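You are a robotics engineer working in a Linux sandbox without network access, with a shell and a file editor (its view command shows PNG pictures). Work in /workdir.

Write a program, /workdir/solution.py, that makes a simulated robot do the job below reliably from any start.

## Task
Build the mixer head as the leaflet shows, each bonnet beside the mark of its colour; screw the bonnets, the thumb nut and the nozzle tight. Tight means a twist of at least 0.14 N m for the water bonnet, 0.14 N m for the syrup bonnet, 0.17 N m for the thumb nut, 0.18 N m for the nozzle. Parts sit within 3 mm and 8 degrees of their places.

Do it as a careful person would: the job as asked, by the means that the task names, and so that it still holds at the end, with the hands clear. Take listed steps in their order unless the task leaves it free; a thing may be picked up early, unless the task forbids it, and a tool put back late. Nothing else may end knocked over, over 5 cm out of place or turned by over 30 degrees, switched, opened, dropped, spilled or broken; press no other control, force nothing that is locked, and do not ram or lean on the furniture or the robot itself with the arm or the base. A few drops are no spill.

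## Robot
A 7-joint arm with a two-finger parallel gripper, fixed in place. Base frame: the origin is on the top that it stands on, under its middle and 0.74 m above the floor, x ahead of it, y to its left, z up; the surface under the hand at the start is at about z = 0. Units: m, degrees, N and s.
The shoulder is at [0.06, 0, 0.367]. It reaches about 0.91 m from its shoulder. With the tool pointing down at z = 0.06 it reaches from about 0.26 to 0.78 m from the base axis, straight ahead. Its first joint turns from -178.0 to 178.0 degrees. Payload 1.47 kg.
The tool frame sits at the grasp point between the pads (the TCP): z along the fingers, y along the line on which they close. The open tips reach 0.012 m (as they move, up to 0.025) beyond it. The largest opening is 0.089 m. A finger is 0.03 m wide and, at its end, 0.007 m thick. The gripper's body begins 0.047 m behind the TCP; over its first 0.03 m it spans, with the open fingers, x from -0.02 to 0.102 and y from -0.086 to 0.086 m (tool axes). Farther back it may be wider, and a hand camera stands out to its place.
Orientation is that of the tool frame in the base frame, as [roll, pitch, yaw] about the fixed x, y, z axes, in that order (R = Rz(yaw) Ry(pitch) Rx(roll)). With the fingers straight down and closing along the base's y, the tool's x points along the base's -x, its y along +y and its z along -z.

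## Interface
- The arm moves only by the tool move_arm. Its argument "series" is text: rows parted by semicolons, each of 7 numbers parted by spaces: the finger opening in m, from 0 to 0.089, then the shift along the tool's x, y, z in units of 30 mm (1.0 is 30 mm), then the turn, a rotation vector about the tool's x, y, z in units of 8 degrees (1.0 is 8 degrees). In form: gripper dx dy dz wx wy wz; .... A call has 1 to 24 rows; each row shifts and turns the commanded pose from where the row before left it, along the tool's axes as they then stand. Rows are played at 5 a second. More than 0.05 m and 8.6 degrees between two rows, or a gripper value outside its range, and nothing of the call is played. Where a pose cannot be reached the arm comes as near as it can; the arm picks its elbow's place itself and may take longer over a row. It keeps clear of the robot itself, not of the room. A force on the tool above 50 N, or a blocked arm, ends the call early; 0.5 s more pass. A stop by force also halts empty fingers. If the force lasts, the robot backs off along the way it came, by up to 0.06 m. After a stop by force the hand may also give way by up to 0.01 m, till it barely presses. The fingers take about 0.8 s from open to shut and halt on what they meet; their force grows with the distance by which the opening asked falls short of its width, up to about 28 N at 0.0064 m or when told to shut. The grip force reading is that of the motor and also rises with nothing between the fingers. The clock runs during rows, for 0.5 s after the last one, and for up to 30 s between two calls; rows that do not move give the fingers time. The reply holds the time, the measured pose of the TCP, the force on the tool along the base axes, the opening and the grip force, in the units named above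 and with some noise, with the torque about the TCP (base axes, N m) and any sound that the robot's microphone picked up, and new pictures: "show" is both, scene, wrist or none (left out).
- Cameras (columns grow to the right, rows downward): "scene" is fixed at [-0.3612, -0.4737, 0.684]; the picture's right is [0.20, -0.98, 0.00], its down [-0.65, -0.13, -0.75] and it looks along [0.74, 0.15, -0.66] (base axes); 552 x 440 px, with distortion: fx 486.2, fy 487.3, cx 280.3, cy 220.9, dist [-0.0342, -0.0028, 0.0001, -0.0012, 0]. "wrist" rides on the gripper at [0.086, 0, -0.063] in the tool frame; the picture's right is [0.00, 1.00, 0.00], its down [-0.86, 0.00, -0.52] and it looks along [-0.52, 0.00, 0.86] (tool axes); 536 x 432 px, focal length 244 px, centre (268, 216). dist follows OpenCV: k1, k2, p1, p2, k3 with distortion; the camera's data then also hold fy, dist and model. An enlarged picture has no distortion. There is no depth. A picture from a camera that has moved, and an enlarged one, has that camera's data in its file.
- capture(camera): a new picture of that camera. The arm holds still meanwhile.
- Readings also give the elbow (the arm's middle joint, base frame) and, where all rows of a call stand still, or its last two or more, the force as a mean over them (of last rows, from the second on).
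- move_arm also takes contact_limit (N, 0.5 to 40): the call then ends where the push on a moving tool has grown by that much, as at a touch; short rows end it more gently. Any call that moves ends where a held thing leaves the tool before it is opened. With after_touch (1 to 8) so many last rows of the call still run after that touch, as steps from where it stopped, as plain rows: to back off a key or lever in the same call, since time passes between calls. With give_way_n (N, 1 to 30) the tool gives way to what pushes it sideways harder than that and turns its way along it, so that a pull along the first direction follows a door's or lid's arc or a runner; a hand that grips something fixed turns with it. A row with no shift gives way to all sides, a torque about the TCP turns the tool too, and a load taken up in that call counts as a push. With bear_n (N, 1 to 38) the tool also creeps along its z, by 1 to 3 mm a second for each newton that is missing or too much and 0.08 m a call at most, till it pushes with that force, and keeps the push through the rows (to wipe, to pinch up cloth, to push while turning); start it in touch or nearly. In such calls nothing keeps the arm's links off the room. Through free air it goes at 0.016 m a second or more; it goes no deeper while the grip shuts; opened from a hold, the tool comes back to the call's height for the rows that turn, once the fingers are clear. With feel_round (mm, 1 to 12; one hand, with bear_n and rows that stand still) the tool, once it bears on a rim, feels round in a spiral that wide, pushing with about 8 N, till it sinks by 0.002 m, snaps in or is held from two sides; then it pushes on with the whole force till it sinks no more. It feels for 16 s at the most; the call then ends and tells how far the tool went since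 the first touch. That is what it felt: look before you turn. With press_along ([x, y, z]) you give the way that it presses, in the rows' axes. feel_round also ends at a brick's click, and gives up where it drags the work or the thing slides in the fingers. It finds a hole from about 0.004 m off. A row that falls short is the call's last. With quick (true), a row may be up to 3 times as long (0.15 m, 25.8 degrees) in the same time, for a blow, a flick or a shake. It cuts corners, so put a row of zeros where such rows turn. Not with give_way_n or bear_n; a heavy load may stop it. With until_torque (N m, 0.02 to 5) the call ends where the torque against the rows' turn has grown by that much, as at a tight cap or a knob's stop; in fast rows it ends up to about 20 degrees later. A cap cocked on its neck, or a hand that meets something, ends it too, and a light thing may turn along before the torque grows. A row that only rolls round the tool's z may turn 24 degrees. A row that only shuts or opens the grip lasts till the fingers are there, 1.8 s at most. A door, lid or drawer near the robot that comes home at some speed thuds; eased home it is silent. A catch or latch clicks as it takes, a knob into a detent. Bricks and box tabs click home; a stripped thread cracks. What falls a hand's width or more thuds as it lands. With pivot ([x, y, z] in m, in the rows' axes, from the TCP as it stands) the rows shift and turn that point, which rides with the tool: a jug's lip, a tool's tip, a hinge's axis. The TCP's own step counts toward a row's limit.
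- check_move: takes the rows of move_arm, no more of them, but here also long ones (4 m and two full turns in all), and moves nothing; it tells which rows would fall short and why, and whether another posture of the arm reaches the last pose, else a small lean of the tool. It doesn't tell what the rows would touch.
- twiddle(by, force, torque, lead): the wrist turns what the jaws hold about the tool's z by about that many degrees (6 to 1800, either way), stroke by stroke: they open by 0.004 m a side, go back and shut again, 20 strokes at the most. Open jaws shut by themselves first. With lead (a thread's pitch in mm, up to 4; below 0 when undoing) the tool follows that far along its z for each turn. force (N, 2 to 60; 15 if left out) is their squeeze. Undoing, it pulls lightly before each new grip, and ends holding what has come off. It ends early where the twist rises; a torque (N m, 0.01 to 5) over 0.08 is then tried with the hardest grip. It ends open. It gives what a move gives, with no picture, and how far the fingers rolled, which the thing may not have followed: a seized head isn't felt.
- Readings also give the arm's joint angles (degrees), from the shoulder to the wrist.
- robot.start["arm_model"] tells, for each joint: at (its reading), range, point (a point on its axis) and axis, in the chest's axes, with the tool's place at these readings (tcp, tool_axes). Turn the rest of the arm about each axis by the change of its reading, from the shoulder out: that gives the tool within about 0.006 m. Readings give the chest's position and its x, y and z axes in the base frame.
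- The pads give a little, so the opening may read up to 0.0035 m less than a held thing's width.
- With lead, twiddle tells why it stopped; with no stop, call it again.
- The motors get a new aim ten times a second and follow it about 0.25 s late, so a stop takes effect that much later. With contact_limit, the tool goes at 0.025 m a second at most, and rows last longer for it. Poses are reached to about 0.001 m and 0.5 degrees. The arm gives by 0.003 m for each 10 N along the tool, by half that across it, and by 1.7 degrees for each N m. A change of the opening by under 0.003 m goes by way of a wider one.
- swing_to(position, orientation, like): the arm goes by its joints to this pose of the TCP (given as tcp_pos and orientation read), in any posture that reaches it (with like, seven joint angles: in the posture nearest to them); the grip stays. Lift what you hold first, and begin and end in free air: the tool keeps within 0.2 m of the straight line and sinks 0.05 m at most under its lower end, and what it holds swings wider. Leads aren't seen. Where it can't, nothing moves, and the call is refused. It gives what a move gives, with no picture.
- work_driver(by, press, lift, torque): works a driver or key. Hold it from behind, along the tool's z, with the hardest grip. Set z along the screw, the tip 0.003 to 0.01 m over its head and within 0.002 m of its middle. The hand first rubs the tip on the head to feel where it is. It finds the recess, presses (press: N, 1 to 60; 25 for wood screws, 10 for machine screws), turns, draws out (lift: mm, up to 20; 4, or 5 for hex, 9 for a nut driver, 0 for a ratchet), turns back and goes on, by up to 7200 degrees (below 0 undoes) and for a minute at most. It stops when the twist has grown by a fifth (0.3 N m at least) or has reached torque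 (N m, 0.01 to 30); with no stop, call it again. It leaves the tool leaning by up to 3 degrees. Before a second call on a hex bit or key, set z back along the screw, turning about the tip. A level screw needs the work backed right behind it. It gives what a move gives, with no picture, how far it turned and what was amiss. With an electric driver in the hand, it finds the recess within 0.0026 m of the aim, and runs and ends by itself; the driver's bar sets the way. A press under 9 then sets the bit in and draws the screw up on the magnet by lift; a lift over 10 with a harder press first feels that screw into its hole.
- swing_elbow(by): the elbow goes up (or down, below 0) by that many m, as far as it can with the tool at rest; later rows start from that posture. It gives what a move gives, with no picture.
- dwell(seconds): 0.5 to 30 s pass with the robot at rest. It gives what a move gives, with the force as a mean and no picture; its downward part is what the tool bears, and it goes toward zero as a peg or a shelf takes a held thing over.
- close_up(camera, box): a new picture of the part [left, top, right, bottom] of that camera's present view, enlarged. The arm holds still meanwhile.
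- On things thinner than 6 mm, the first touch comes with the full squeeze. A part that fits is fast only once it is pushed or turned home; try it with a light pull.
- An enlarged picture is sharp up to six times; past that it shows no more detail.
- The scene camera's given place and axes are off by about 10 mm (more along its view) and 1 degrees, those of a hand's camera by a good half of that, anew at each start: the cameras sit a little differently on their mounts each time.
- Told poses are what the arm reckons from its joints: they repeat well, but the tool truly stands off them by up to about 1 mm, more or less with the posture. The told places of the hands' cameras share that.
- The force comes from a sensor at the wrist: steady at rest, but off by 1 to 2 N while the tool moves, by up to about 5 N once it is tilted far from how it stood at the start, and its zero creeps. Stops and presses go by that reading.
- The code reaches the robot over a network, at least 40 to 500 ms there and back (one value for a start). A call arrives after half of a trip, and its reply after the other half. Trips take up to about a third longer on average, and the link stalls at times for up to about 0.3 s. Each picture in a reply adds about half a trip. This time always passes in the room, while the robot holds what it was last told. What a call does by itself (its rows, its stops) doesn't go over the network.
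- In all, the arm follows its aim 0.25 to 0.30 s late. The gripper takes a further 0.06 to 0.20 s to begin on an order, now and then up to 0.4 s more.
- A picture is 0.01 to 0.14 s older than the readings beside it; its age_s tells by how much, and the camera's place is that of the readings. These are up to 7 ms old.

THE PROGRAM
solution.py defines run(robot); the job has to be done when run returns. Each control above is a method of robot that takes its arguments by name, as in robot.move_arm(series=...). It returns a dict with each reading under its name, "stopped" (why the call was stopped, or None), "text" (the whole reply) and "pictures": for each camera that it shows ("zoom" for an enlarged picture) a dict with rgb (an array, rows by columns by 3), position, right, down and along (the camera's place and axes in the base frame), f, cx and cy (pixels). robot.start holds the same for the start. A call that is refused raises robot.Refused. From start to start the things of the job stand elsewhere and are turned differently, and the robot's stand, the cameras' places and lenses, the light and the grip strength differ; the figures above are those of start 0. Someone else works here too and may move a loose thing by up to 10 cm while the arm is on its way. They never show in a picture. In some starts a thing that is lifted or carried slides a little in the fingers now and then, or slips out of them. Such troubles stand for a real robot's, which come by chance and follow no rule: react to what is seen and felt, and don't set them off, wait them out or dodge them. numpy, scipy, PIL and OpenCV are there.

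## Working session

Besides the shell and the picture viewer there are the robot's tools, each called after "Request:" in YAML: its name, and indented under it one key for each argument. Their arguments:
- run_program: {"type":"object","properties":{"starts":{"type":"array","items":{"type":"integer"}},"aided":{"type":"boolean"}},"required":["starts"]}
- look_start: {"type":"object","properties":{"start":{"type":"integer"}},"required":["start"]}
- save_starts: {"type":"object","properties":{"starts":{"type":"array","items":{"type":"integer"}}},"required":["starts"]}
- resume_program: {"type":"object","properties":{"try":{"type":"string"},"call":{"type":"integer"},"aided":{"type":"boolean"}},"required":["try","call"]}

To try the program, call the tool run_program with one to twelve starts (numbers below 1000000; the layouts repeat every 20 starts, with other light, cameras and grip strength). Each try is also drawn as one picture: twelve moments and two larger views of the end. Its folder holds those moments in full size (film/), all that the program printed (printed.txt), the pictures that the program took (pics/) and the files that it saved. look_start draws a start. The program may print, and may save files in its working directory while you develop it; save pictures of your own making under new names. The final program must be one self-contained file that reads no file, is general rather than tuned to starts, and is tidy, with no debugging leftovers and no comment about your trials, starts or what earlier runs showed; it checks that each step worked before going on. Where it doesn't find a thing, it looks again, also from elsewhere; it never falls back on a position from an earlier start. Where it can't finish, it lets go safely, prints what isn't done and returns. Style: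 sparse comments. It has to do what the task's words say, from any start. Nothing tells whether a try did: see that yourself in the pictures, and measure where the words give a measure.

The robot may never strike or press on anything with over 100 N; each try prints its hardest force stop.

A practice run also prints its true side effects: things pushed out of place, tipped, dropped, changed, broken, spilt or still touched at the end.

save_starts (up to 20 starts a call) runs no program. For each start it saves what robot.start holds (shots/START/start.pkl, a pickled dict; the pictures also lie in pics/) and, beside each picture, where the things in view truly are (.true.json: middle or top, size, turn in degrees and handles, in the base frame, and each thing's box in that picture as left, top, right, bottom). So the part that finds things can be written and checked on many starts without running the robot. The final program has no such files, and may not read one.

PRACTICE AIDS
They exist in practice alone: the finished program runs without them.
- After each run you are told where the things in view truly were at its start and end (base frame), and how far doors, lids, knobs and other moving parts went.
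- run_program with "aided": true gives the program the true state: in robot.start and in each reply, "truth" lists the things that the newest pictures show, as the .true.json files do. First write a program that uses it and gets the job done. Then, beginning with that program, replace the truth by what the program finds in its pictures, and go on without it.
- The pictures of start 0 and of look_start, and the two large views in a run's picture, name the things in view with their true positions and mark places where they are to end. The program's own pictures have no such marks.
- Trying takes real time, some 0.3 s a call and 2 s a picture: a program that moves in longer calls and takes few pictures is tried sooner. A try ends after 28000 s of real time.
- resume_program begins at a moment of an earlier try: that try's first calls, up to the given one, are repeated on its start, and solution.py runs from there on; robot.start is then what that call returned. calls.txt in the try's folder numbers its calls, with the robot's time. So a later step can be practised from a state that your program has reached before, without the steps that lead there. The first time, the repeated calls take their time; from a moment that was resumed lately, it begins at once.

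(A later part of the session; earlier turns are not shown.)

```bash
cd /workdir && cat src/h_cell.py src/i_plan.py
```

```text
# ---------------------------------------------------------------- moving about and looking

OVERHEAD = 0.085
ALOFT = np.array([-15, 0, 130, 0, 65])


class Cell:
    """The arm, its hand camera and what is known of the bench."""

    def __init__(self, robot):
        self.robot, self.arm = robot, Arm(robot)
        picture = robot.start["pictures"]["wrist"]
        self.native = Lens(inverse(self.arm.pose) @ camera_pose(picture), picture["f"],
                           (picture["cx"], picture["cy"]), picture["rgb"].shape[1::-1])
        self.mount, self.drift = np.eye(4), np.zeros(3)
        self.body, self.furniture, self.things, self.held, self.spoilt = None, [], [], None, []

    @property
    def seat(self):
        return self.native.pose @ self.mount

    def solids(self, but=()):
        loose = [solid for thing in self.things if thing is not self.held and thing not in but for solid in thing.solids()]
        return STAND + self.furniture + loose

    def balls(self):
        """The hand as it is now, with what it holds."""
        return np.vstack([hand_balls(self.arm.opening)] + [thing.balls(thing.in_hand) for thing in [self.held] if thing])

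    def room(self, poses, balls, but=(), joints=None, limit=0.03):
        """How far the hand and the arm stay from everything at each pose."""
        points, solids = apply(poses, balls[:, :3]), self.solids(but)
        least = np.minimum(clearance(points, balls[:, 3], solids, limit), (points[..., 2] - balls[:, 3]).min(1))
        if joints is not None:
            points = arm_balls(joints)
            least = np.minimum(least, np.minimum(clearance(points, 0.055, solids, limit), points[..., 2].min(1) - 0.055))
        return least

    def lowest(self, poses):
        balls = self.balls()
        return (apply(poses, balls[:, :3])[..., 2] - balls[:, 3]).min(-1)

    def mishaps(self, poses):
        """How often something has gone wrong with the hand at about these poses."""
        return sum((Rotation.from_matrix(pose[:3, :3].T @ poses[:, :3, :3]).magnitude() < 0.5) * (gap(poses, pose) < 0.075)
                   for pose in self.spoilt)

    def opens_out(self, poses, joints):
        room = self.room(poses, self.balls(), joints=joints)
        return room.min() >= min(room[0] - MM, 0.015)

    def raised(self, pose, height):
        """A pose at that height or above it with a free straight way to the given one, or None."""
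        if pose[2, 3] > height - 0.01:
            return pose
        inward = unit((SHOULDER - pose[:3, 3]) * [1, 1, 0])
        for aside in (0, 0.03, -0.04, 0.07, -0.1):
            way = UP * (height - pose[2, 3]) + inward * aside
            poses = np.array([moved(pose, step * way) for step in np.linspace(0, 1, 25)])
            joints, reached = posture(poses)
            if reached.all() and np.abs(np.diff(joints, axis=0)).max() < 8 and self.opens_out(poses, joints):
                return poses[-1]
        return None

    def lifted(self, joints, height):
        """A list with a posture, if there is one, that has the hand at that height and a free swing to the given one."""
        options = joints + grid([0], span(-36, 0, 3), [0], span(-30, 15, 3), [0], span(-20, 30, 5), [0])
        options = options[((options > np.minimum(JOINT_LOW, joints - 1)) & (options < np.maximum(JOINT_HIGH, joints + 1))).all(1)]
        poses, pose = forward(options)[0], forward(joints)[0][0]
        high = np.flatnonzero(poses[:, 2, 3] > height)
        cost = gap(poses[high], pose) + 0.002 * angle(poses[high, :3, 2], pose[:3, 2])
        for option in options[high[np.argsort(cost)[:200:5]]]:
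            path = between(joints, option)
            if self.opens_out(forward(path)[0], path) and self.lowest(forward(path)[0]).argmin() == 0:
                return [option]
        return []

    def rise(self, height):
        """Lifts the hand, in a straight line where it can."""
        pose = self.raised(self.arm.aim, height)
        if pose is None:
            for joints in self.lifted(self.arm.joints, height):
                trace("lifted", joints)
                self.heed(self.arm.swing(joints))
        elif pose is not self.arm.aim:
            self.heed(self.arm.line(pose))

    def clear_route(self, finish, counts):
        """Postures for swings that pass over everything to the finish, with one of these counts of them on the way; or None."""
        start = self.arm.joints
        for shares in ([], [0.5], [0], [1], [0, 1]):
            route = [np.r_[via[0], ALOFT, via[6]] for share in shares for via in [start + share * (finish - start)]] + [finish]
            joints = np.vstack([between(a, b) for a, b in zip([start] + route, route)])
            poses = forward(joints)[0]
            if len(shares) in counts and self.lowest(poses).min() > OVERHEAD:
                room = self.room(poses, self.balls(), joints=joints)
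                need = np.minimum(*[room[end] - MM + 0.15 * gap(poses, poses[end]) for end in (0, -1)])
                if (room >= np.minimum(need, 0.018)).all():
                    return route
        return None

    def travel(self, goal):
        """Goes up as far as needed, swings over and comes down."""
        finish, refusals = posture(goal)[0][0], 0
        for height in (0, 0.14, 0.18, 0.23, 0.3, 0.4):
            above = self.raised(goal, height)
            over = (self.lifted(finish, height) + [finish], goal) if above is None else (list(posture(above)[0]), above)
            for lift, (tail, end) in ((0, ([finish], goal)), (0, over), (height, ([finish], goal)), (height, over)):
                if refusals < 3:
                    self.rise(lift)
                route = self.clear_route(tail[0], range(refusals, 3 if lift > 0.15 else 1))
                if route:
                    route += tail[1:]
                    trace("via" if len(route) > 1 else None, len(route), len(tail))
                    try:
                        stopped = next(filter(None, (self.arm.swing(joints, end if joints is route[-1] else None) for joints in route)), None)
                    except Trouble:
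                        refusals += 1
                        continue
                    self.heed(stopped)
                    return None if end is goal else self.descend(goal)
        self.spoilt.append(goal)
        raise Trouble("no clear way")

    def descend(self, goal):
        """Comes straight down, feeling its way where loose things could stand."""
        low, way = OVERHEAD - self.lowest(goal), self.arm.aim[:3, 3] - goal[:3, 3]
        if way[2] > low + 0.005:
            self.heed(self.arm.line(moved(goal, way * max(low, 0) / way[2]), step=0.02))
        if low > 0:
            self.heed(self.arm.line(goal, step=0.005, contact_limit=8))

    def heed(self, stopped):
        if stopped:
            raise Trouble(f"the arm was stopped: {stopped}")

    def sight(self, target, distance, slant=0, toward=None, roll=None, thing=None):
        """A free pose whose camera looks at the target, about slant degrees off the vertical."""
        yaw, pitch, side, scale = grid(span(0, 340, 20), (-30, -15, 0, 15, 27, 42, 57), (-25, 0, 25), (1, 1.25)).T
        R = about("z", yaw) @ DOWN @ about("y", pitch) @ about("x", side)
        look = R @ self.seat[:3, :3] @ unit(np.array([0, -0.08, 1]))
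        poses = frame(R, target - look * (distance * scale)[:, None] - R @ self.seat[:3, 3])
        joints, reached = posture(poses)
        cost = ((angle(look, -UP) - slant) / 15) ** 2 + 6 * (scale - 1) + (joints[:, 4] / 70) ** 2
        cost += np.abs((joints - self.arm.joints) * [1.5, 1.5, 0, 1, 1, 1, 0.8]).max(1) / 60
        cost += 10 * self.mishaps(poses)
        reached &= self.lowest(poses) > OVERHEAD + 0.01
        if toward is not None:
            cost += (angle(-look * [1, 1, 0], toward) / 40) ** 2
        if roll is not None:
            cost += ((joints[:, 6] - roll) / 20) ** 2 + (side / 20) ** 2
        order = np.flatnonzero(reached)[np.argsort(cost[reached])]
        best = np.inf, None
        for i in order[:150]:
            if cost[i] < best[0] and self.room(poses[i:i + 1], self.balls(), joints=joints[i:i + 1])[0] > 0.02:
                if thing:
                    eye = (poses[i] @ self.seat)[:3, 3]
                    cost[i] += 25 * hidden(apply(thing.pose, thing.kind.flesh), eye, self.solids([thing])).mean()
                best = min(best, (cost[i], i))
        if best[1] is None:
            raise Trouble("no place to look from")
        return poses[best[1]]

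    def shoot(self, points, least=0.0):
        """An enlarged picture that holds the points."""
        lens = self.native
        pixels = Lens(self.arm.pose @ self.seat, lens.f, lens.middle, lens.size).project(points)
        low, high = pixels.min(0), pixels.max(0)
        half = lens.size / 2 * np.clip(max(((high - low) / lens.size).max(), least), 1 / 6, 0.95)
        middle = np.clip((low + high) / 2, half, lens.size - half)
        box = np.clip(np.r_[middle - half, middle + half], 0, np.tile(lens.size, 2))
        try:
            picture = self.robot.close_up(camera="wrist", box=box.tolist())["pictures"]["zoom"]
        except self.robot.Refused as refusal:
            raise Trouble(f"no picture: {refusal}")
        picture = dict(picture, position=picture["position"] - self.drift)
        tool = camera_pose(picture) @ inverse(lens.pose)
        view = View(picture, self.mount, finger_solids(tool, self.arm.opening))
        view.tool, view.aim = tool, self.arm.aim
        return view

    def tie(self, views):
        """The camera's told places stand a little off the poses that the arm is sent to; takes that out of the views."""
        terms = np.vstack([np.hstack([np.eye(3), view.told[:3, :3]]) for view in views] + [0.7 * np.eye(3, 6)])
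        gaps = np.concatenate([view.told[:3, 3] - view.aim[:3, 3] for view in views] + [-0.7 * self.drift])
        drift, arm = np.linalg.lstsq(terms, gaps, rcond=None)[0].reshape(2, 3)
        R = Rotation.from_matrix([view.aim[:3, :3].T @ view.told[:3, :3] for view in views]).mean().as_matrix()
        self.native.pose, self.drift = frame(R, R @ arm), self.drift + drift
        trace("tied", self.drift / MM, R @ arm / MM, drift=self.drift, native=self.native.pose)
        for view in views:
            view.told = moved(view.told, -drift)

    def around(self, point, radius):
        """Corners of a square that faces the camera."""
        axes = (self.arm.pose @ self.seat)[:3, :2]
        return point + grid((-radius, radius), (-0.8 * radius, 0.8 * radius)) @ axes.T


def leaflet_zone(body):
    """Where the leaflet may stand, till it has been seen."""
    return [block(body, (-360, 360), (170 + 0.4 * z, 600), (z, z + 55)) for z in range(0, 270, 55)]


def wall(body):
    """The wall behind the leaflet and the robot."""
    return block(body, (-1500, 1500), (max(430, inverse(body)[1, 3] / MM + 150), 1500), (0, 1500))


# ---------------------------------------------------------------- choosing grips

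GAP = 0.005
LIFT = 0.06
LEANS = (0, 15, -15, 30, -30, 45, -45, 60, -60, 75, -75, 90, -90, 110, -110, 130, -130)


def pad_share(kind, grips):
    """How much of the part's gripping band lies on the pads, as a share of what is enough, and how far off their middle."""
    p = apply(inverse(grips), kind.band) / MM
    x, back = np.abs(p[..., 0]), tip_depth(kind.width) / MM - p[..., 2]
    on = (np.hypot(np.maximum(x - 10, 0), np.maximum(4.3 - back, 0)) < 4) & (back < 38)
    return np.minimum(on.mean(1) / kind.enough, 1), np.abs((p[..., 0] * on).sum(1)) / np.maximum(on.sum(1), 1)


def grips_of(kind, lean):
    """Tool poses in the part's frame, the fingers leaning by so many degrees from its axis, and a cost for each."""
    R = DOWN @ about("y", lean)
    depths = span(-16, 30, 1) if lean else np.r_[span(-12, 0, 1), span(0.3, 3.3, 0.5), span(4, 30, 1)]
    offsets = np.array([0, 4, 8, 12, 17] + [22, 27] * isinstance(kind.shape, Plate))
    across, deep = grid(np.r_[offsets, -offsets[1:]], depths).T * MM
    grips = frame(R, kind.band.mean(0) - np.stack([across, 0 * deep, tip_depth(kind.width) - deep], 1) @ R.T)
    share, aside = pad_share(kind, grips)
    balls = hand_balls(kind.width + 4 * MM)
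    good = (share > 0.35) & (clearance(apply(grips, balls[:, :3]), balls[:, 3], kind.shape.solids(np.eye(4))) > MM / 2)
    cost = 8 * (1 - share) ** 2 + 2 * (1 - share) + (aside / 9) ** 2 + (abs(lean) / 40) ** 2 + 0.3 * bool(lean) + np.abs(deep)
    order = np.flatnonzero(good)[np.argsort(cost[good], kind="stable")]
    return grips[order], cost[order]


def spun(shape, poses):
    """All the poses that differ from these only by a spin that does not matter."""
    return np.concatenate([pose @ frame(about("z", shape.spins)) for pose in poses])


class Stop:
    """A pose of the hand at a part or at its place, with the way straight out of it."""

    def __init__(self, cost, tool, part, way):
        self.cost, self.tool, self.part, self.way = cost, tool, part, way


class Planner(Finder):
    def __init__(self, robot):
        super().__init__(robot)
        self.crowded = []

    def strain(self, tools, thing):
        """A cost for having the hand at these poses, round the part; infinite where it cannot be."""
        cost = np.full(len(tools), np.inf)
        joints, reached = posture(tools)
        live = np.flatnonzero(reached)
        for opening, arm in ((thing.kind.width + 2 * GAP, True), (thing.kind.width, False)):
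            if len(live):
                room = self.room(tools[live], hand_balls(opening), but=[thing], joints=joints[live] if arm else None, limit=3 * MM)
                live, room = live[room > 0.55 * MM], room[room > 0.55 * MM]
        if len(live):
            tools, joints = tools[live], joints[live]
            above = self.room(moved(tools, 6 * MM * UP), hand_balls(thing.kind.width + 2 * GAP), [thing], joints, 6 * MM)
            margin = np.minimum(joints - JOINT_LOW, JOINT_HIGH - joints).min(1)
            cost[live] = (1.2 * (1 - room / (3 * MM)) ** 2 + 4 * (1 - above / (6 * MM)) ** 2 + 6 * tools[:, 2, 1] ** 2
                          + np.maximum(1 - margin / 20, 0) + (joints[:, 4] / 90) ** 2 + (joints[:, 6] / 400) ** 2
                          + 4 * self.mishaps(tools))
        return cost

    def way_out(self, tool, part, thing, rise):
        """A free straight way for the hand and the part; straight up by rise from a seat."""
        back = -tool[:3, 2]
        ways = [UP * rise] if rise else [LIFT * unit(way) for way in (UP, UP + back, back + 0.2 * UP) if unit(way)[2] > 0.2]
        steps = np.linspace(0, 1, 13)
        for way in ways:
            tools = np.array([moved(tool, step * way) for step in steps])
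            joints, reached = posture(tools)
            if reached.all() and np.abs(np.diff(joints, axis=0)).max() < 8:
                balls = hand_balls(thing.kind.width + 2 * GAP)
                own = clearance(apply(tools, balls[:, :3]), balls[:, 3], thing.kind.shape.solids(part))
                room = np.minimum(own, self.room(tools, balls, [thing], joints))
                load = thing.balls(inverse(tool) @ part)
                free = np.ones(1) if rise else clearance(apply(tools, load[:, :3]), 0, self.solids([thing]))
                if room.min() >= min(room[0] - 0.1 * MM, 2 * MM) and free.min() >= min(free[0] - MM, MM):
                    return way
        return None

    def possible(self, thing, parts, grips):
        """A quick test, by reach and by a few points of the hand, of which grips may serve at one of the part's poses."""
        tools = spun(thing.kind.shape, parts)[None] @ grips[:, None]
        ends = [grips[:, 2, 3].argmin(), 0, grips[:, 2, 3].argmax()]
        tools = tools[:, posture(tools[ends])[1].reshape(3, -1).any(0)]
        if not tools.size:
            return np.zeros(len(grips), bool)
        balls = hand_balls(thing.kind.width)
        balls = balls[(balls[:, 3] > 0.02) | (np.abs(np.abs(balls[:, 0]) - 13.9 * MM) < 1e-5)]
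        points = apply(tools.reshape(-1, 4, 4), balls[:, :3])
        room = np.minimum(clearance(points, balls[:, 3], self.solids([thing]), MM), (points[..., 2] - balls[:, 3]).min(1))
        return (room > MM / 2).reshape(len(grips), -1).any(1)

    def stops(self, thing, parts, grips, rise=0):
        """For each grip a lower bound of its cost at any of the part's poses, and a function that gives its best stop."""
        parts = spun(thing.kind.shape, parts)
        tools = parts[None] @ grips[:, None]
        costs = self.strain(tools.reshape(-1, 4, 4), thing).reshape(len(grips), -1)

        def best(i):
            for j in np.argsort(costs[i])[:6]:
                way = self.way_out(tools[i, j], parts[j], thing, rise) if costs[i, j] < np.inf else None
                if way is not None:
                    return Stop(costs[i, j], tools[i, j], parts[j], way)
            return None

        return costs.min(1), best

    def transfer(self, thing, targets, rise=0):
        """The best grip that serves both where the part is and at a target: the stop at the part, and the whole cost."""
        shape = thing.kind.shape
        sources = [thing.pose] + [turned_over(shape, thing.pose)] * thing.kind.two_way
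        sources = [levelled(shape, source) for source in sources]
        choice, least = None, np.inf
        for lean in LEANS:
            grips, costs = grips_of(thing.kind, lean)
            if len(grips) and costs[0] + 0.5 < least:
                live = self.possible(thing, sources, grips)
                live[live] = live.any() and self.possible(thing, targets, grips[live])
                for batch in np.array_split(np.flatnonzero(live), live.sum() // 12 + 1)[:6]:
                    if len(batch) and costs[batch[0]] + 0.5 < least:
                        taking, take = self.stops(thing, sources, grips[batch])
                        putting, put = self.stops(thing, targets, grips[batch], rise)
                        bounds = costs[batch] + taking + putting
                        for k in np.argsort(bounds)[:4]:
                            first = take(k) if bounds[k] < least else None
                            second = first and put(k)
                            if second and costs[batch[k]] + first.cost + second.cost < least:
                                choice, least = first, costs[batch[k]] + first.cost + second.cost
        return choice, least

    def free_spots(self, thing):
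        """Places on the bare bench with room round them, the handiest first."""
        spots = apply(self.body, grid(span(-0.42, 0.42, 0.015), span(-0.17, 0.17, 0.015), [0]))
        room = clearance(spots[:, None] + [[0, 0, 0.01], [0, 0, 0.09]], 0, self.solids([thing]), 0.09) - thing.kind.shape.radius
        out = np.linalg.norm((spots - SHOULDER)[:, :2], axis=1)
        cost = -room / 0.02 + ((out - 0.45) / 0.13) ** 4 + np.linalg.norm(spots - self.body[:3, 3], axis=1) / 0.3
        cost += 3 * (np.linalg.norm((spots - thing.middle)[:, :2], axis=1) < 0.04)
        cost += sum(20 * (np.linalg.norm((spots - place)[:, :2], axis=1) < 0.07) for place in self.crowded)
        chosen = []
        for spot in spots[room > 0.012][np.argsort(cost[room > 0.012])]:
            if len(chosen) < 4 and all(np.linalg.norm(spot - other) > 0.08 for other in chosen):
                chosen.append(spot)
        return chosen

    def resting(self, thing, spot, upright):
        """The part standing at a spot, or lying there with its top toward the robot."""
        shape = thing.kind.shape
        if upright or isinstance(shape, Plate):
            return [flat(*spot[:2], yaw) for yaw in ((0, 45, 90, 135) if isinstance(shape, Plate) else (0,))]
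        turns = [about("z", heading(SHOULDER - spot) + aside) @ about("y", 90) for aside in (0, 50, -50)]
        return [frame(R, spot + UP * shape.radius - R @ shape.middle) for R in turns]

    def seating(self, seat):
        """The pose at which a part is let go at its seat, and how far above that it hovers."""
        height = seat.rest + seat.drop
        return [seat.pose(height)], (max(seat.entry + 9, 64) - height) * MM

    def plan(self, thing, seat):
        """The stop at which to take the part, and where to put it down on the way: None where it goes straight in."""
        direct, least = (None, np.inf) if seat is None else self.transfer(thing, *self.seating(seat))
        best = direct, None
        for upright, extra in ((True, 4), (False, 9)):
            for spot in self.free_spots(thing) if least > extra + 2 else ():
                targets = self.resting(thing, spot, upright)
                stop, cost = self.transfer(thing, targets)
                if cost + extra < least:
                    best, least = (stop, targets), cost + extra
                if cost < 5:
                    break
        trace("plan", thing.kind.name, least, best[0] and angle(best[0].tool[:3, 2], -best[0].part[:3, 2]), best[1] and "park %.0f" % angle(best[1][0][:3, 2], UP))
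        return best
```

```bash
cd /workdir && cat src/h_finder.py src/f_parts.py
```

```text
# ---------------------------------------------------------------- knowing where everything is

LEAD, SURE = 0.26, 0.56
BENCH_EDGE = -0.208
HOLE_FLOOR = 0.004


def overlaps(kind, pose, solids):
    return np.mean(clearance(apply(pose, kind.flesh)[:, None], 0, solids) < 2 * MM) > 0.25


def needed(kind):
    """The merit that a part has at the least in a close view."""
    return 0.28 if kind is SPRING else 0.38 if kind is NOZZLE else 0.48 if kind in PLAIN else 0.54


class Finder(Cell):
    def __init__(self, robot):
        super().__init__(robot)
        self.supports, self.holes, self.phantoms = [], [], []

    def find_body(self):
        for camera in ("wrist", "scene"):
            found = find_labels(View(self.robot.start["pictures"][camera]))
            if found:
                return found[1]
        here = self.arm.pose[:3, 3]
        for bearing, out in grid((0, 25, -25, 50, -50), (0.5, 0.4)):
            spot = about("z", heading(here) + bearing) @ [out, 0, 0]
            self.travel(self.sight(spot, 0.48, 10))
            found = find_labels(self.shoot(spot[None], 0.7))
            if found:
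                return found[1]
        raise Trouble("the valve body was not found")

    def calibrate(self):
        """Finds the body, and with it how the hand camera really sits; gives the views that it used."""
        self.body = self.find_body()
        self.furniture = [block(self.body, (-520, 520), (-250, 250), (0, 95)), wall(self.body)] + leaflet_zone(self.body)
        sign = np.sign(self.arm.joints[6]) or 1
        views = []
        for roll, distance, slant in ((135, 0.31, 12), (45, 0.26, 31), (-45, 0.24, 40), (-135, 0.27, 31),
                                      (0, 0.3, 10), (90, 0.33, 20), (-90, 0.33, 20)):
            middle = apply(self.body, np.array([0, 0, DECK * MM]))
            try:
                self.travel(self.sight(middle, distance, slant, roll=sign * roll))
            except Trouble:
                continue
            views.append(self.shoot(self.around(middle, 0.135 if views else 0.19)))
            found = find_labels(views[-1])
            if found and len(views) == 1:
                self.body = found[1]
            if len(views) >= 4 and self.refit(views):
                return views
        raise Trouble("the valve body could not be measured")

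    def refit(self, views):
        """Measures the camera's seat and the body's pose anew from those of the views that show the labels."""
        shown = [(view, found[0]) for view in views for found in [find_labels(view)] if found and gap(found[1], self.body) < 0.04]
        mount, body, miss = fit_mount(*zip(*shown), self.body) if len(shown) >= 4 else (None, None, np.inf)
        if miss < 0.6:
            self.mount, self.body = mount, body
            trace("calibrated", len(shown), mount[:3, 3] / MM, body[:2, 3] / MM, heading(body[:3, 0]), miss, mount=mount, body=body)
        for view in views:
            view.pose = view.told @ self.mount
        return miss < 0.6

    def views_of(self, spots, distance, slant, toward=None):
        """Wide views of the spots, as far as they can be had."""
        views = []
        for spot in spots:
            try:
                self.travel(self.sight(spot, distance, slant, toward))
                views.append(self.shoot(self.around(spot, 0.2)))
            except Trouble:
                continue
        trace("views", len(views), "of", len(spots), views=len(views))
        return views

    def survey(self, shift=0.0, slant=10, toward=None):
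        """Views of the whole bench."""
        spots = apply(self.body, grid(span(-0.38, 0.38, 0.19) + shift, (-0.1, 0.11), [0.02]))
        order = np.argsort(heading(spots - SHOULDER))
        order = order[::-1] if self.arm.joints[0] > heading(self.body[:3, 3]) else order
        return self.views_of(spots[order], 0.34, slant, toward)

    def furnish(self, views):
        """Finds the boards and the leaflet; tells whether all of them showed."""
        cues = [Cues(view, self.body[:3, 3]) for view in views]
        self.supports, self.holes, complete = body_solids(self.body)[:3], [], True
        for board, darkness in ((BLACK_BOARD, 0.2), (GREY_BOARD, -0.2)):
            score, pose = find_flat(board, cues, self.body, (-0.2, 0.2), span(0, 357.5, 2.5), darkness)
            trace("board", score, apply(inverse(self.body), pose[:3, 3]) / MM, board=pose)
            complete &= score > 0.22 + max(darkness, 0)
            if score > 0.22 + max(darkness, 0):
                self.supports += board.solids(pose)
                self.holes += [(apply(pose, np.array([x, y, 0]) * MM), r * MM) for x, y, r in board.holes]
        score, pose = find_flat(LEAFLET, cues, self.body, (0.13, 0.4), span(-30, 30, 1), 0)
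        trace("leaflet", score, apply(inverse(self.body), pose[:3, 3]) / MM, leaflet=pose)
        leaflet = LEAFLET.solids(pose) if score > 0.25 else leaflet_zone(self.body)
        self.furniture = self.supports + body_solids(self.body)[3:] + leaflet + [wall(self.body)]
        return complete and score > 0.25

    def ground(self, points, kind):
        """The points at the height at which a part would rest there."""
        points = points * [1, 1, 0]
        for solid in sorted(self.supports, key=lambda solid: solid.top):
            points[solid.distance(points * [1, 1, 0] + UP * (solid.top - MM)) < MM, 2] = solid.top
        for middle, radius in self.holes:
            play = radius - np.hypot(*kind.shape.hull[kind.shape.hull[:, 2] < 8 * MM, :2].T).max()
            if play > 0:
                points[np.linalg.norm((points - middle)[:, :2], axis=1) < play + 2 * MM, 2] = HOLE_FLOOR
        return points

    def locate(self, kind, cues, spot, reach, turns=None):
        """The best merit and pose of a part at rest near the spot."""
        turns = turns or kind.rests()
        for across in (span(-reach, reach, max(2 * MM, reach / 11)), span(-4 * MM, 4 * MM, MM)):
            places = self.ground(spot + grid(across, across, [0]), kind)
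            score, pose = best_pose(kind, cues, [(R, places + UP * kind.depth(R)) for R in turns])
            spot = apply(pose, kind.shape.middle)
            turns = [about("z", aside) @ pose[:3, :3] for aside in (0, -4, 4)]
        return score, pose

    def vacant(self, kind, pose):
        """Whether a part can be there, for all that is known of the other things."""
        solids = [solid for solid in self.solids() if solid not in self.supports or solid.top > 0.03]
        middle = apply(pose, kind.shape.middle)
        known = any(kind is sort and np.linalg.norm(middle - place) < 0.008 for sort, place in self.phantoms)
        return not known and not overlaps(kind, pose, solids)

    def missing(self, kinds=KINDS):
        return [kind for kind in kinds if sum(thing.kind is kind for thing in self.things) < kind.count]

    def candidates(self, kind, cues):
        """The most promising places for a part."""
        xs, ys = span(-0.56, 0.56, 0.005), span(BENCH_EDGE + 0.018, 0.32, 0.005)
        spots = self.ground(apply(self.body, grid(xs, ys, [0])), kind) + UP * min(kind.shape.height / 2, 1.3 * kind.shape.radius)
        total, weight = 0, 0.3
        for cue in cues:
            pixels = cue.project(spots)
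            total, weight = total + cue.inside(pixels) * sample(cue.promise(kind), pixels), weight + cue.inside(pixels)
        promise = (total / weight).reshape(len(xs), len(ys)).astype(np.float32)
        peaks = np.flatnonzero((promise == cv2.dilate(promise, np.ones((5, 5)))) & (promise > 3e-5))
        peaks = peaks[np.argsort(-promise.ravel()[peaks])]
        return spots[peaks[clearance(spots[peaks, None], 0, self.solids()) > 0]][:12 if kind in PLAIN else 7]

    def find(self, cues):
        """Adds the missing parts that the views show, the well-coloured ones first."""
        boards = [solid for solid in self.supports[3:]] + [drum(frame(p=middle), 0, 0, r / MM + 1, BOARD, BOARD + 1) for middle, r in self.holes]
        for group in (KINDS[:-4], KINDS[-4:-2], KINDS[-2:]):
            for cue in cues:
                cue.mask((boards if SPRING in group else []) + [solid for solid in self.solids() if solid not in boards])
            found = []
            for kind in self.missing(group):
                for spot in self.candidates(kind, cues):
                    shown = watchers(cues, spot, kind.shape.radius, self.solids())
                    if shown:
                        found.append((*self.locate(kind, shown, spot, max(0.022, kind.shape.radius) if kind in PLAIN else 0.014), kind))
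            for score, pose, kind in sorted(found, key=lambda entry: -entry[0]):
                if score > LEAD and self.missing([kind]) and self.vacant(kind, pose):
                    self.things.append(Thing(kind, pose, score > SURE))
                    trace("found", kind.name, score, self.things[-1].middle / MM, angle(pose[:3, 2], UP), kind=kind.name, pose=pose)

    def close_cues(self, thing, views):
        """Fine cues of a part, with the things that may stand before it."""
        screen = [solid for solid in self.solids([thing]) if solid.distance(thing.middle[None])[0] < 0.09 and solid.top > 0.013]
        return [Cues(view, thing.middle, FINE, screen) for view in views]

    def measure(self, thing, views):
        """The merit and the pose of a part in close views; it may have shifted, tipped over or be leaning on something."""
        kind, shape, cues = thing.kind, thing.kind.shape, self.close_cues(thing, views)
        rested, rest = self.locate(kind, cues, thing.middle, 0.012)
        spins = 12, 12, 6 * (abs(rest[2, 2]) < 0.9 or kind is YOKE)
        score, pose = max((climb(kind, cues, start, np.eye(3), (3, 3, 3), spins) for start in (rest, thing.pose)), key=lambda entry: entry[0])
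        if score < 1.15 * rested + 0.02:
            score, pose, slack = rested, rest, (1.5, 1.5, 0.2, 0.3, 0.3, 3)
        else:
            slack = 1.5, 1.5, 1.5, 3, 3, 3
        return score, pose if kind is SPRING else fit_pose(shape, pose, views, cues[0].screen, np.eye(3), slack)

    def close_views(self, thing):
        """Two close views of a part from different sides."""
        axis = thing.pose[:3, 2] * [1, 1, 0]
        toward, views = about("z", 30) @ axis if np.linalg.norm(axis) > 0.5 else None, []
        for _ in range(2):
            self.travel(self.sight(thing.middle, 0.2, 30, toward, thing=thing))
            views.append(self.shoot(self.around(thing.middle, thing.kind.size + 0.022)))
            toward = (thing.middle - views[-1].eye) * [1, 1, 0]
        return views

    def inspect(self, thing, strictness=0.8):
        """Measures a part from close by, and forgets it if it is not there; tells whether it is."""
        score, pose = self.measure(thing, self.close_views(thing))
        trace("inspect", thing.kind.name, score, (apply(pose, thing.kind.shape.middle) - thing.middle) / MM, "tilt", angle(pose[:3, 2], UP), "z", pose[2, 3] / MM, kind=thing.kind.name, pose=pose)
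        twins = [solid for other in self.things if other is not thing and other.kind is thing.kind for solid in other.solids()]
        thing.sure = score > needed(thing.kind) * strictness and not overlaps(thing.kind, pose, twins)
        if thing.sure:
            thing.pose = pose
        else:
            self.things.remove(thing)
            self.phantoms.append((thing.kind, thing.middle))
        return thing.sure

    def loose(self):
        return [thing for thing in self.things if not thing.fitted and thing is not self.held]

    def review(self, views, strictness=1.0):
        """Brings what is known up to date with wide views: doubts what does not show, and finds what is missing."""
        cues = [Cues(view, view.onto(view.middle, 0.02)) for view in views]
        for thing in self.loose():
            shown = watchers(cues, thing.middle, thing.kind.size, self.solids([thing]), least=0.95)
            if shown and climb(thing.kind, shown, thing.pose, np.eye(3), (3, 3, 0), (0, 0, 0), (1, 0.5))[0] < 0.55 * needed(thing.kind):
                trace("doubt", thing.kind.name)
                thing.sure = False
        for _ in range(5):
            if self.missing():
                self.find([Cues(view, view.onto(view.middle, 0.02)) for view in views])
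            if all([self.inspect(thing, strictness) for thing in self.loose() if not thing.sure]):
                break

    def hunt(self, kinds, near=None):
        """Looks for missing parts round a place, then over the whole bench from one side after another."""
        searches = [] if near is None else [lambda: self.views_of([near], 0.32, 8) + self.views_of([near], 0.34, 28, near - SHOULDER)]
        searches += [lambda: self.survey(0.05), lambda: self.survey(0.0, 28, -self.body[:3, 1]), lambda: self.survey(-0.05, 28, self.body[:3, 1])]
        for search, strictness in zip(searches, (1, 0.9, 0.8, 0.8)):
            if self.missing(kinds):
                trace("hunt", [kind.name for kind in self.missing()])
                self.phantoms = []
                self.review(search(), strictness)

    def explore(self):
        """Finds the body, the boards, the leaflet and the parts."""
        close, views = self.calibrate(), self.survey()
        self.tie(close + views)
        self.refit(close + views)
        if not self.furnish(views):
            views += self.survey(0.08, 20)
            self.furnish(views)
        self.review(views)
        self.hunt(KINDS)


# ---------------------------------------------------------------- the parts and their seats

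class Kind:
    """A sort of part: its shape, the heights between which it is gripped and its width there (mm),
    the tilts at which it can rest, and its colour as log ratios of red and of blue to green."""

    def __init__(self, name, shape, band, width, tilts, colour=(0, 0), count=1, two_way=False):
        self.name, self.shape, self.width, self.tilts = name, shape, width * MM, tilts
        self.colour, self.count, self.two_way = np.array(colour), count, two_way
        self.size = np.linalg.norm(shape.hull - shape.middle, axis=1).max()
        if isinstance(shape, Plate):
            self.band, self.enough = grid(span(-34, 34, 2), [0], np.linspace(*band, 9)) * MM, 0.35
        else:
            self.band, self.enough = grid([0], [0], np.linspace(*band, 21)) * MM, min(1.0, 20 / (band[1] - band[0]))
        across = np.linspace(-shape.radius, shape.radius, 21)
        flesh = grid(across, across, np.linspace(0.05, 0.95, 7) * shape.height)
        flesh = flesh[shape.contains(flesh)]
        self.flesh = flesh[np.random.default_rng(0).permutation(len(flesh))[:40]]

    def rests(self):
        """The ways in which the part can be turned when at rest."""
        turns = []
        for tilt in self.tilts:
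            headings = span(0, 170 if self.two_way else 350, 10) if tilt % 180 or isinstance(self.shape, Plate) else [0]
            turns += [about("z", way) @ about("y", tilt) for way in headings]
        return turns

    def depth(self, R):
        """How far the middle is above the lowest point."""
        return -((self.shape.hull - self.shape.middle) @ R[2]).min()


VALVE, LEAFLET = Valve(), Leaflet()
BLACK_BOARD = Board(100, 100, [(x, y, r) for x, r in ((-60, 9.8), (0, 6.3), (60, 8.3)) for y in (0, -50)])
GREY_BOARD = Board(110, 100, [(0, 55, 8.3)], [(-68, -55, 6, 33)] + [(x, -62, 4, 16) for x in (15, 45, 75)])
CAP = Round([(0, 15.9), (0.6, 16.5), (55.5, 16.5), (57, 15)], [(0, 13.65), (0.6, 13.05), (52, 13.05)],
            [ring(0, 0, 30.5, 16.5, 20)] + [stroke((x, y, 33), (x, y, 52), 6) for x, y in ring(0, 0, 0, 16.5, 12)[:, :2]])
SLEEVE = Kind("sleeve", Round([(0, 8.4), (0.6, 9), (33.4, 9), (34, 8.4)], [(0, 6.7), (0.6, 6.1), (33.4, 6.1), (34, 6.7)]),
              (0, 34), 18, (0, 90), (0.02, -0.04), 2, True)
PISTON = Kind("piston", Round([(0, 4.35), (1.2, 5.55), (26, 5.55), (26, 7.5), (26.5, 8), (34.9, 8), (35.4, 7.5), (35.4, 3.6),
                               (42.2, 3.6), (43.4, 2.4)]), (26, 35.4), 16, (0, 85), (0.44, 0.1), 2)
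SPRING = Kind("spring", Round([(0, 7), (20, 7)], [(0, 5.5), (20, 5.5)], [ring(0, 0, z, 7, 16) for z in span(2.5, 17.5, 2.5)]),
              (0, 20), 14, (0, 90), count=2, two_way=True)
WATER = Kind("water bonnet", CAP, (0, 56), 33, (0, 90, 180), (-0.45, 0.52))
SYRUP = Kind("syrup bonnet", CAP, (0, 56), 33, (0, 90, 180), (1.14, 0.08))
COIL = Kind("coil", Round([(0, 15.35), (0.6, 15.95), (3.4, 15.95), (3.4, 15.45), (26.6, 15.45), (26.6, 15.95), (29.4, 15.95),
                           (30, 15.35)], [(0, 6.1), (0.6, 5.5), (29.4, 5.5), (30, 6.1)]), (0, 30), 32, (0, 90), (0.5, -0.35), 2, True)
YOKE = Kind("yoke", Plate(39.9, 11.85, 4, [(-24, 5.85), (0, 3.85), (24, 5.85)]), (0, 4), 24, (0,), two_way=True)
NUT = Kind("thumb nut", Round([(0, 7.1), (0.6, 7.7), (5, 7.7), (5, 11.9), (5.6, 12.5), (15.4, 12.5), (16, 11.9)],
                              [(0, 3.9), (0.6, 3.3), (15.4, 3.3), (16, 3.9)]), (5, 16), 24.5, (0, 90, 180), (0.25, -0.99))
SEAL = Kind("seal", Round([(0, 26.4), (0.6, 27), (4.4, 27), (5, 26.4)], [(0, 22), (5, 22)]), (0, 5), 54, (0,), (0.77, -0.41),
            two_way=True)
DIFFUSER = Kind("diffuser", Round([(0, 6.3), (1, 7.3), (11, 7.3), (11, 16), (12, 17), (19.8, 17), (20.8, 16), (20.8, 7),
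                                   (40, 7), (42, 5.1)]), (22, 40), 14, (0, 45, 90, 116))
NOZZLE = Kind("nozzle", Round([(0, 26.1), (16, 26.1), (17.8, 24.85), (39.5, 24.85), (68.1, 21), (70, 19.2)],
                              [(0, 22), (40, 22), (67.9, 17), (70, 19.2)]), (18, 42), 52, (0, 90, 180), (0.05, -0.09))
PLAIN = (YOKE, NOZZLE, SLEEVE, SPRING)
KINDS = (WATER, SYRUP, SEAL, NUT, PISTON, COIL, DIFFUSER) + PLAIN


class Thread:
    """The twist that makes it tight (N m); the foot's height where it starts, its pitch, and the finger tips' height above the foot (mm)."""

    def __init__(self, torque, start, pitch, tips):
        self.torque, self.start, self.pitch, self.tips = torque, start, pitch, tips


class Seat:
    """Where a part goes: the height of its foot when home and when it first meets something, and how far it may drop (mm)."""

    def __init__(self, kind, place, home, entry, drop=0.0, thread=None):
        self.kind, self.place, self.home, self.entry, self.drop, self.thread = kind, place, home, entry, drop, thread
        self.rest = thread.start if thread else home
        self.thing, self.body, self.done = None, None, False

    def pose(self, height):
        return self.body @ frame(p=np.array([*self.place, height]) * MM)


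def seats():
    """The steps of the leaflet, in their order."""
    sockets = [(s * SOCKET[0], SOCKET[1]) for s in (-1, 1)]
    stud = (0, POST[1])
    return [*[Seat(SLEEVE, place, 28, SOCKET_TOP, drop=5) for place in sockets],
            *[Seat(PISTON, place, 36, 62, drop=2) for place in sockets],
            *[Seat(SPRING, place, 71.3, 79.4) for place in sockets],
            *[Seat(kind, place, DECK, 91.4, thread=Thread(0.14, 45.2, 2, 30)) for kind, place in zip((WATER, SYRUP), sockets)],
            *[Seat(COIL, (s * POST[0], POST[1]), DECK, POST_TOP) for s in (-1, 1)],
            Seat(YOKE, stud, 70, STUD_TOP, drop=2),
            Seat(NUT, stud, 74, STUD_TOP, thread=Thread(0.17, 81.1, 1.25, 8.5)),
            Seat(SEAL, BOSS, DECK, BOSS_TOP, drop=1.5),
            Seat(DIFFUSER, BOSS, DECK, BOSS_TOP),
            Seat(NOZZLE, BOSS, 45, 83, thread=Thread(0.18, 49, 2, 24))]


class Thing:
    def __init__(self, kind, pose, sure=False):
        self.kind, self.pose, self.sure = kind, pose, sure
        self.in_hand, self.fitted, self.failures = None, False, 0

    @property
    def middle(self):
        return apply(self.pose, self.kind.shape.middle)

    def solids(self):
        return self.kind.shape.solids(self.pose)

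    def balls(self, pose):
        points = apply(pose, self.kind.shape.hull)
        return np.c_[points, np.zeros(len(points))]


def turned_over(shape, pose):
    return pose @ frame(about("x", 180), UP * shape.height)


def levelled(shape, pose):
    """The same pose of a round part, spun so that its y is level."""
    if isinstance(shape, Plate):
        return pose
    axis = pose[:3, 2]
    return frame(about("z", heading(axis)) @ about("y", angle(axis, UP)), pose[:3, 3])
```

```bash
cd /workdir/dev && cat load.py state.py tr.py st.py t20.py rec.py | head -220
```

```text
import pickle,cv2,numpy as np,glob,json
from sol import *
from sheet import sheet
np.set_printoptions(precision=2,suppress=True,linewidth=220)
class Run:
    def __init__(s,name):
        s.dir=f'/workdir/runs/{name}'; s.log=pickle.load(open(s.dir+'/log.pkl','rb')); s.start=s.log[0][1]
        s.data=[l for l in s.log if l[0]=='data']; s.meta={}; op=s.start['opening']; s.state={}
        st=s.start; s.files=[f for f in sorted(glob.glob(s.dir+'/pics/*.png'),key=lambda f:int(f.split('/')[-1].split('_')[0])) if not f.split('/')[-1].startswith('000_')]
        for l in s.log:
            if l[0]=='call':
                if 'opening' in l[3]: st=l[3]
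                if l[4]: s.meta[l[5]]=list(l[4].items())[0]; s.state[l[5]]=st
        c=[d for d in s.data if d[1]=='calibrated']
        if c: s.mount,s.body,s.ncal=c[-1][2]['mount'],c[-1][2]['body'],c[-1][3]
        else: s.mount=np.eye(4)
        j=json.load(open(s.dir+'/pics/000_wrist.json')); p0={k:np.array(v) if isinstance(v,list) else v for k,v in j.items()}
        T=frame(Rotation.from_euler('xyz',s.start['orientation'],degrees=True).as_matrix(),s.start['tcp_pos']); s.seat0=inverse(T)@camera_pose(p0)
    def picture(s,i):
        cam,p=s.meta[i]; p=dict(p); p['rgb']=cv2.imread(s.files[i-1])[:,:,::-1].copy(); return p
    def view(s,i):
        p=s.picture(i); tool=camera_pose(p)@inverse(s.seat0); v=View(p,s.mount,finger_solids(tool,s.state[i]['opening'])); v.tool=tool; return v
def dots(v,pts,scale=1,col=(0,255,0),im=None):
    if im is None: im=cv2.resize(v.rgb,None,fx=scale,fy=scale,interpolation=cv2.INTER_CUBIC)
    for u in v.project(pts):
        q=((u+.5)*scale-.5).round().astype(int); cv2.circle(im,(int(q[0]),int(q[1])),1,col,-1)
    return im
"""rebuild a Builder at a call of a logged (aided) run"""
from load import *
import json
class Fake:
    class Refused(Exception): pass
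def builder(name,call):
    r=Run(name); f=Fake(); j=json.load(open(r.dir+'/pics/000_wrist.json')); p0={k:np.array(v) if isinstance(v,list) else v for k,v in j.items()}; p0['rgb']=np.zeros((432,536,3),np.uint8)
    f.start=dict(r.start,pictures={'wrist':p0}); b=Builder(f); b.body=r.body; b.mount=r.mount; K={k.name:k for k in KINDS}
    k=0; boards=[]; leaf=None; S=seats(); si=-1
    for l in r.log:
        if l[0] in('call','refused'):
            k+=1
            if k>call: break
            if l[0]=='call' and 'tcp_pos' in l[3]: b.arm.state=l[3]
        if l[0]=='data':
            d=l[2]
            if l[1]=='tied': b.native.pose=d['native']
            if l[1]=='board': boards.append(d['board'])
            if l[1]=='leaflet': leaf=d['leaflet']
            if l[1] in('found','inspect','hover','hold','seated','parked'):
                kind=K[d['kind']]; same=[t for t in b.things if t.kind is kind]
                if l[1]=='found' and len(same)<kind.count: b.things.append(Thing(kind,d['pose'],True)); continue
                t=b.held if b.held and b.held.kind is kind else min(same,key=lambda t:gap(t.pose,d['pose'])); t.pose=d['pose']
                if l[1]=='hold': b.held=t; t.in_hand=inverse(b.arm.pose)@t.pose
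                if l[1] in('seated','parked'): b.held=None; t.fitted=l[1]=='seated'
    b.arm.aim=b.arm.pose; b.supports=body_solids(b.body)[:3]
    for board,pose in zip((BLACK_BOARD,GREY_BOARD),boards[-2:]):
        b.supports+=board.solids(pose); b.holes+=[(apply(pose,np.array([x,y,0])*MM),rr*MM) for x,y,rr in board.holes]
    b.furniture=b.supports+body_solids(b.body)[3:]+LEAFLET.solids(leaf)+[wall(b.body)]
    for s in S: s.body=b.body
    return r,b,S
"""odd events of runs: tr.py 013 [start]"""
import sys,glob,re
def nums(s): return [float(x) for x in re.findall(r'-?\d+\.?\d*',s)]
for d in sorted(glob.glob('/workdir/runs/%s_start%s'%(sys.argv[1],sys.argv[2] if len(sys.argv)>2 else '*'))):
    out=[]; felt=0; last=''; rep=0
    for l in open(d+'/trace.txt'):
        m=re.match(r'\[(\d+) p(\d+) (\d+)s\] (.*)',l)
        if not m: out.append(l.rstrip()[:150]); continue
        t=m[4]; w=t.split()[0]; n=nums(t); odd=False
        if w in('TROUBLE','doubt','hunt','parked') or 'SLID' in t: odd=True
        if w=='felt': felt+=1; odd=n[0]>depth+2.2; t=t[:45]
        if w=='sunk': depth=n[1]
        if w=='inspect': odd=n[0]<(.36 if 'spring' in t else .48) or max(map(abs,n[1:4]))>4
        if w=='plan': odd='inf' in t or n[0]>6
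        if w=='stop:': odd=not any(x in t for x in('changed by as much','sank and bears','rose to the torque'))
        if w=='seated': odd=n[-1]>3 or n[0]<.35
        if w=='views': odd=n[0]<n[1]
        if w=='calibrated': odd=n[-1]>.3
        if odd:
            t=re.sub(r'\s+',' ',t)[:125]
            if t==last: rep+=1
            else: out.append('%s/p%s %s'%(m[1],m[2],t))
            last=t
    print('##',d.split('/')[-1],'felt',felt); print('\n'.join(out[:int(sys.argv[3]) if len(sys.argv)>3 else 14]))
"""st.py RUN from to : calls with joints"""
from load import *
import sys
r=Run(sys.argv[1]); k=0
for l in r.log:
    if l[0] in('call','refused'):
        k+=1
        if int(sys.argv[2])<=k<=int(sys.argv[3]):
            if l[0]=='refused': print(k,'REF',np.round(l[2]['like']),np.array(l[2]['position']))
            elif 'tcp_pos' in l[3]:
                s=l[3]; T=frame(Rotation.from_euler('xyz',s['orientation'],degrees=True).as_matrix(),s['tcp_pos'])
                print(k,l[1][:5],(T[:3,3]*1000).round(1),'tilt %.0f'%angle(T[:3,2],-UP),np.round(s['joint angles']).astype(int),'w%.1f'%(s['opening']*1000),np.array(s['wrist_force']).round(),(s['stopped'] or '')[8:70])
"""insertion stats"""
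from load import *
import sys,re,collections
pose=lambda p,o: frame(Rotation.from_euler('xyz',o,degrees=True).as_matrix(),p)
E=[]; out=collections.defaultdict(list)
for d in sorted(glob.glob('/workdir/runs/%s_start*'%sys.argv[1])):
    n=d.split('/')[-1]; log=pickle.load(open(d+'/log.pkl','rb')); cmd=None; k=0; err={}; P={}
    for l in log:
        if l[0] in('call','refused'): k+=1
        if l[0]!='call': continue
        if l[1]=='swing_to': cmd=pose(l[2]['position'],l[2]['orientation'])
        elif l[1]=='move_arm' and cmd is not None:
            for row in l[2]['series'].split(';'):
                v=np.array(row.split(),float); cmd=cmd@frame(turn(np.radians(8*v[4:])),v[1:4]*.03)
        if 'tcp_pos' in l[3]:
            T=pose(l[3]['tcp_pos'],l[3]['orientation']); P[k]=T
            if cmd is not None: err[k]=(T-cmd)[:3,3]/MM
            if l[3]['stopped'] or l[1]=='twiddle': cmd=T
    kind=None; prev=''
    for l in open(d+'/trace.txt'):
        m=re.match(r'\[(\d+) p(\d+) (\d+)s\] (.*)',l); t=m[4]; c=int(m[1])
        if t.startswith('====='): kind=t[6:].split()[-1]
        if t.startswith('sunk') and prev=='body':
            f,dep=float(t.split()[1]),float(t.split()[3]); E.append([*err[c-1][:2],*err[c][:2],f>dep+2.2]); s='%.0f'%f if f>dep+2.2 else '.'
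            if f>dep+2.2: s+='(e%.1f t%.0f'%(np.hypot(*err[c][:2]),angle(P[c][:3,2],-UP))
            out[kind].append(s)
        if t.startswith('felt'): v=[float(x) for x in re.findall(r'-?\d+\.?\d*',t)]; out[kind][-1]+=' >%.0f d%.1f)'%(v[0],gap(P[c]*[[1],[1],[0],[1]],P[c-1]*[[1],[1],[0],[1]])/MM)
        if t.split()[0] in('body','sunk','felt'): prev=t.split()[0]
for k,v in out.items(): print(k,' '.join(v))
E=np.array(E); print(len(E),'std',E.std(0),'corr',np.corrcoef(E[:,:2].ravel(),E[:,2:4].ravel())[0,1],'resid',(E[:,2:4]-E[:,:2]).std(), 'caught',E[E[:,4]>0][:,:4].std(0))
import pickle as _pk, time as _tm, traceback as _tb
_LOG=[]; _TXT=[]
def trace(*a,**k):
    if a[0] is None: return
    with np.printoptions(precision=2,suppress=True,linewidth=250):
        _TXT.append('[%d p%d %.0fs] '%(_Rec.calls,_Rec.pics,_Rec.t)+' '.join(('%.2f'%x if isinstance(x,float) else str(x)) for x in a))
    if k: _LOG.append(('data',a[0],k,_Rec.pics))
class _Rec:
    calls=0; pics=0; t=0.0
    def __init__(s,r): s._r=r; s.start=r.start; s.Refused=r.Refused; _LOG.append(('start',{k:v for k,v in r.start.items() if k!='pictures'}))
    def __getattr__(s,n):
        def f(**k):
            t=_tm.time(); _Rec.calls+=1
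            try: r=getattr(s._r,n)(**k)
            except s.Refused as e: _LOG.append(('refused',n,k,str(e))); trace('REFUSED',n,e); raise
            if r.get('pictures'): _Rec.pics+=1
            _Rec.t=r.get('time_s',_Rec.t); s.truth=r.get('truth',getattr(s,'truth',None))
            _LOG.append(('call',n,k,{a:b for a,b in r.items() if a!='pictures'},{c:{a:b for a,b in p.items() if a!='rgb'} for c,p in (r.get('pictures') or {}).items()},_Rec.pics,_tm.time()-t))
            if r.get('stopped'): trace('   stop:',r['stopped'][:150])
            return r
        return f
_run=run
def run(robot):
    t=_tm.time(); c=_tm.process_time()
    try: _run(_Rec(robot))
    except Exception: trace(_tb.format_exc()); print(_tb.format_exc()[-600:])
    finally:
        print('real %.0f cpu %.0f pics %d'%(_tm.time()-t,_tm.process_time()-c,_Rec.pics))
        _pk.dump(_LOG,open('log.pkl','wb')); open('trace.txt','w').write('\n'.join(_TXT)+'\n')
```

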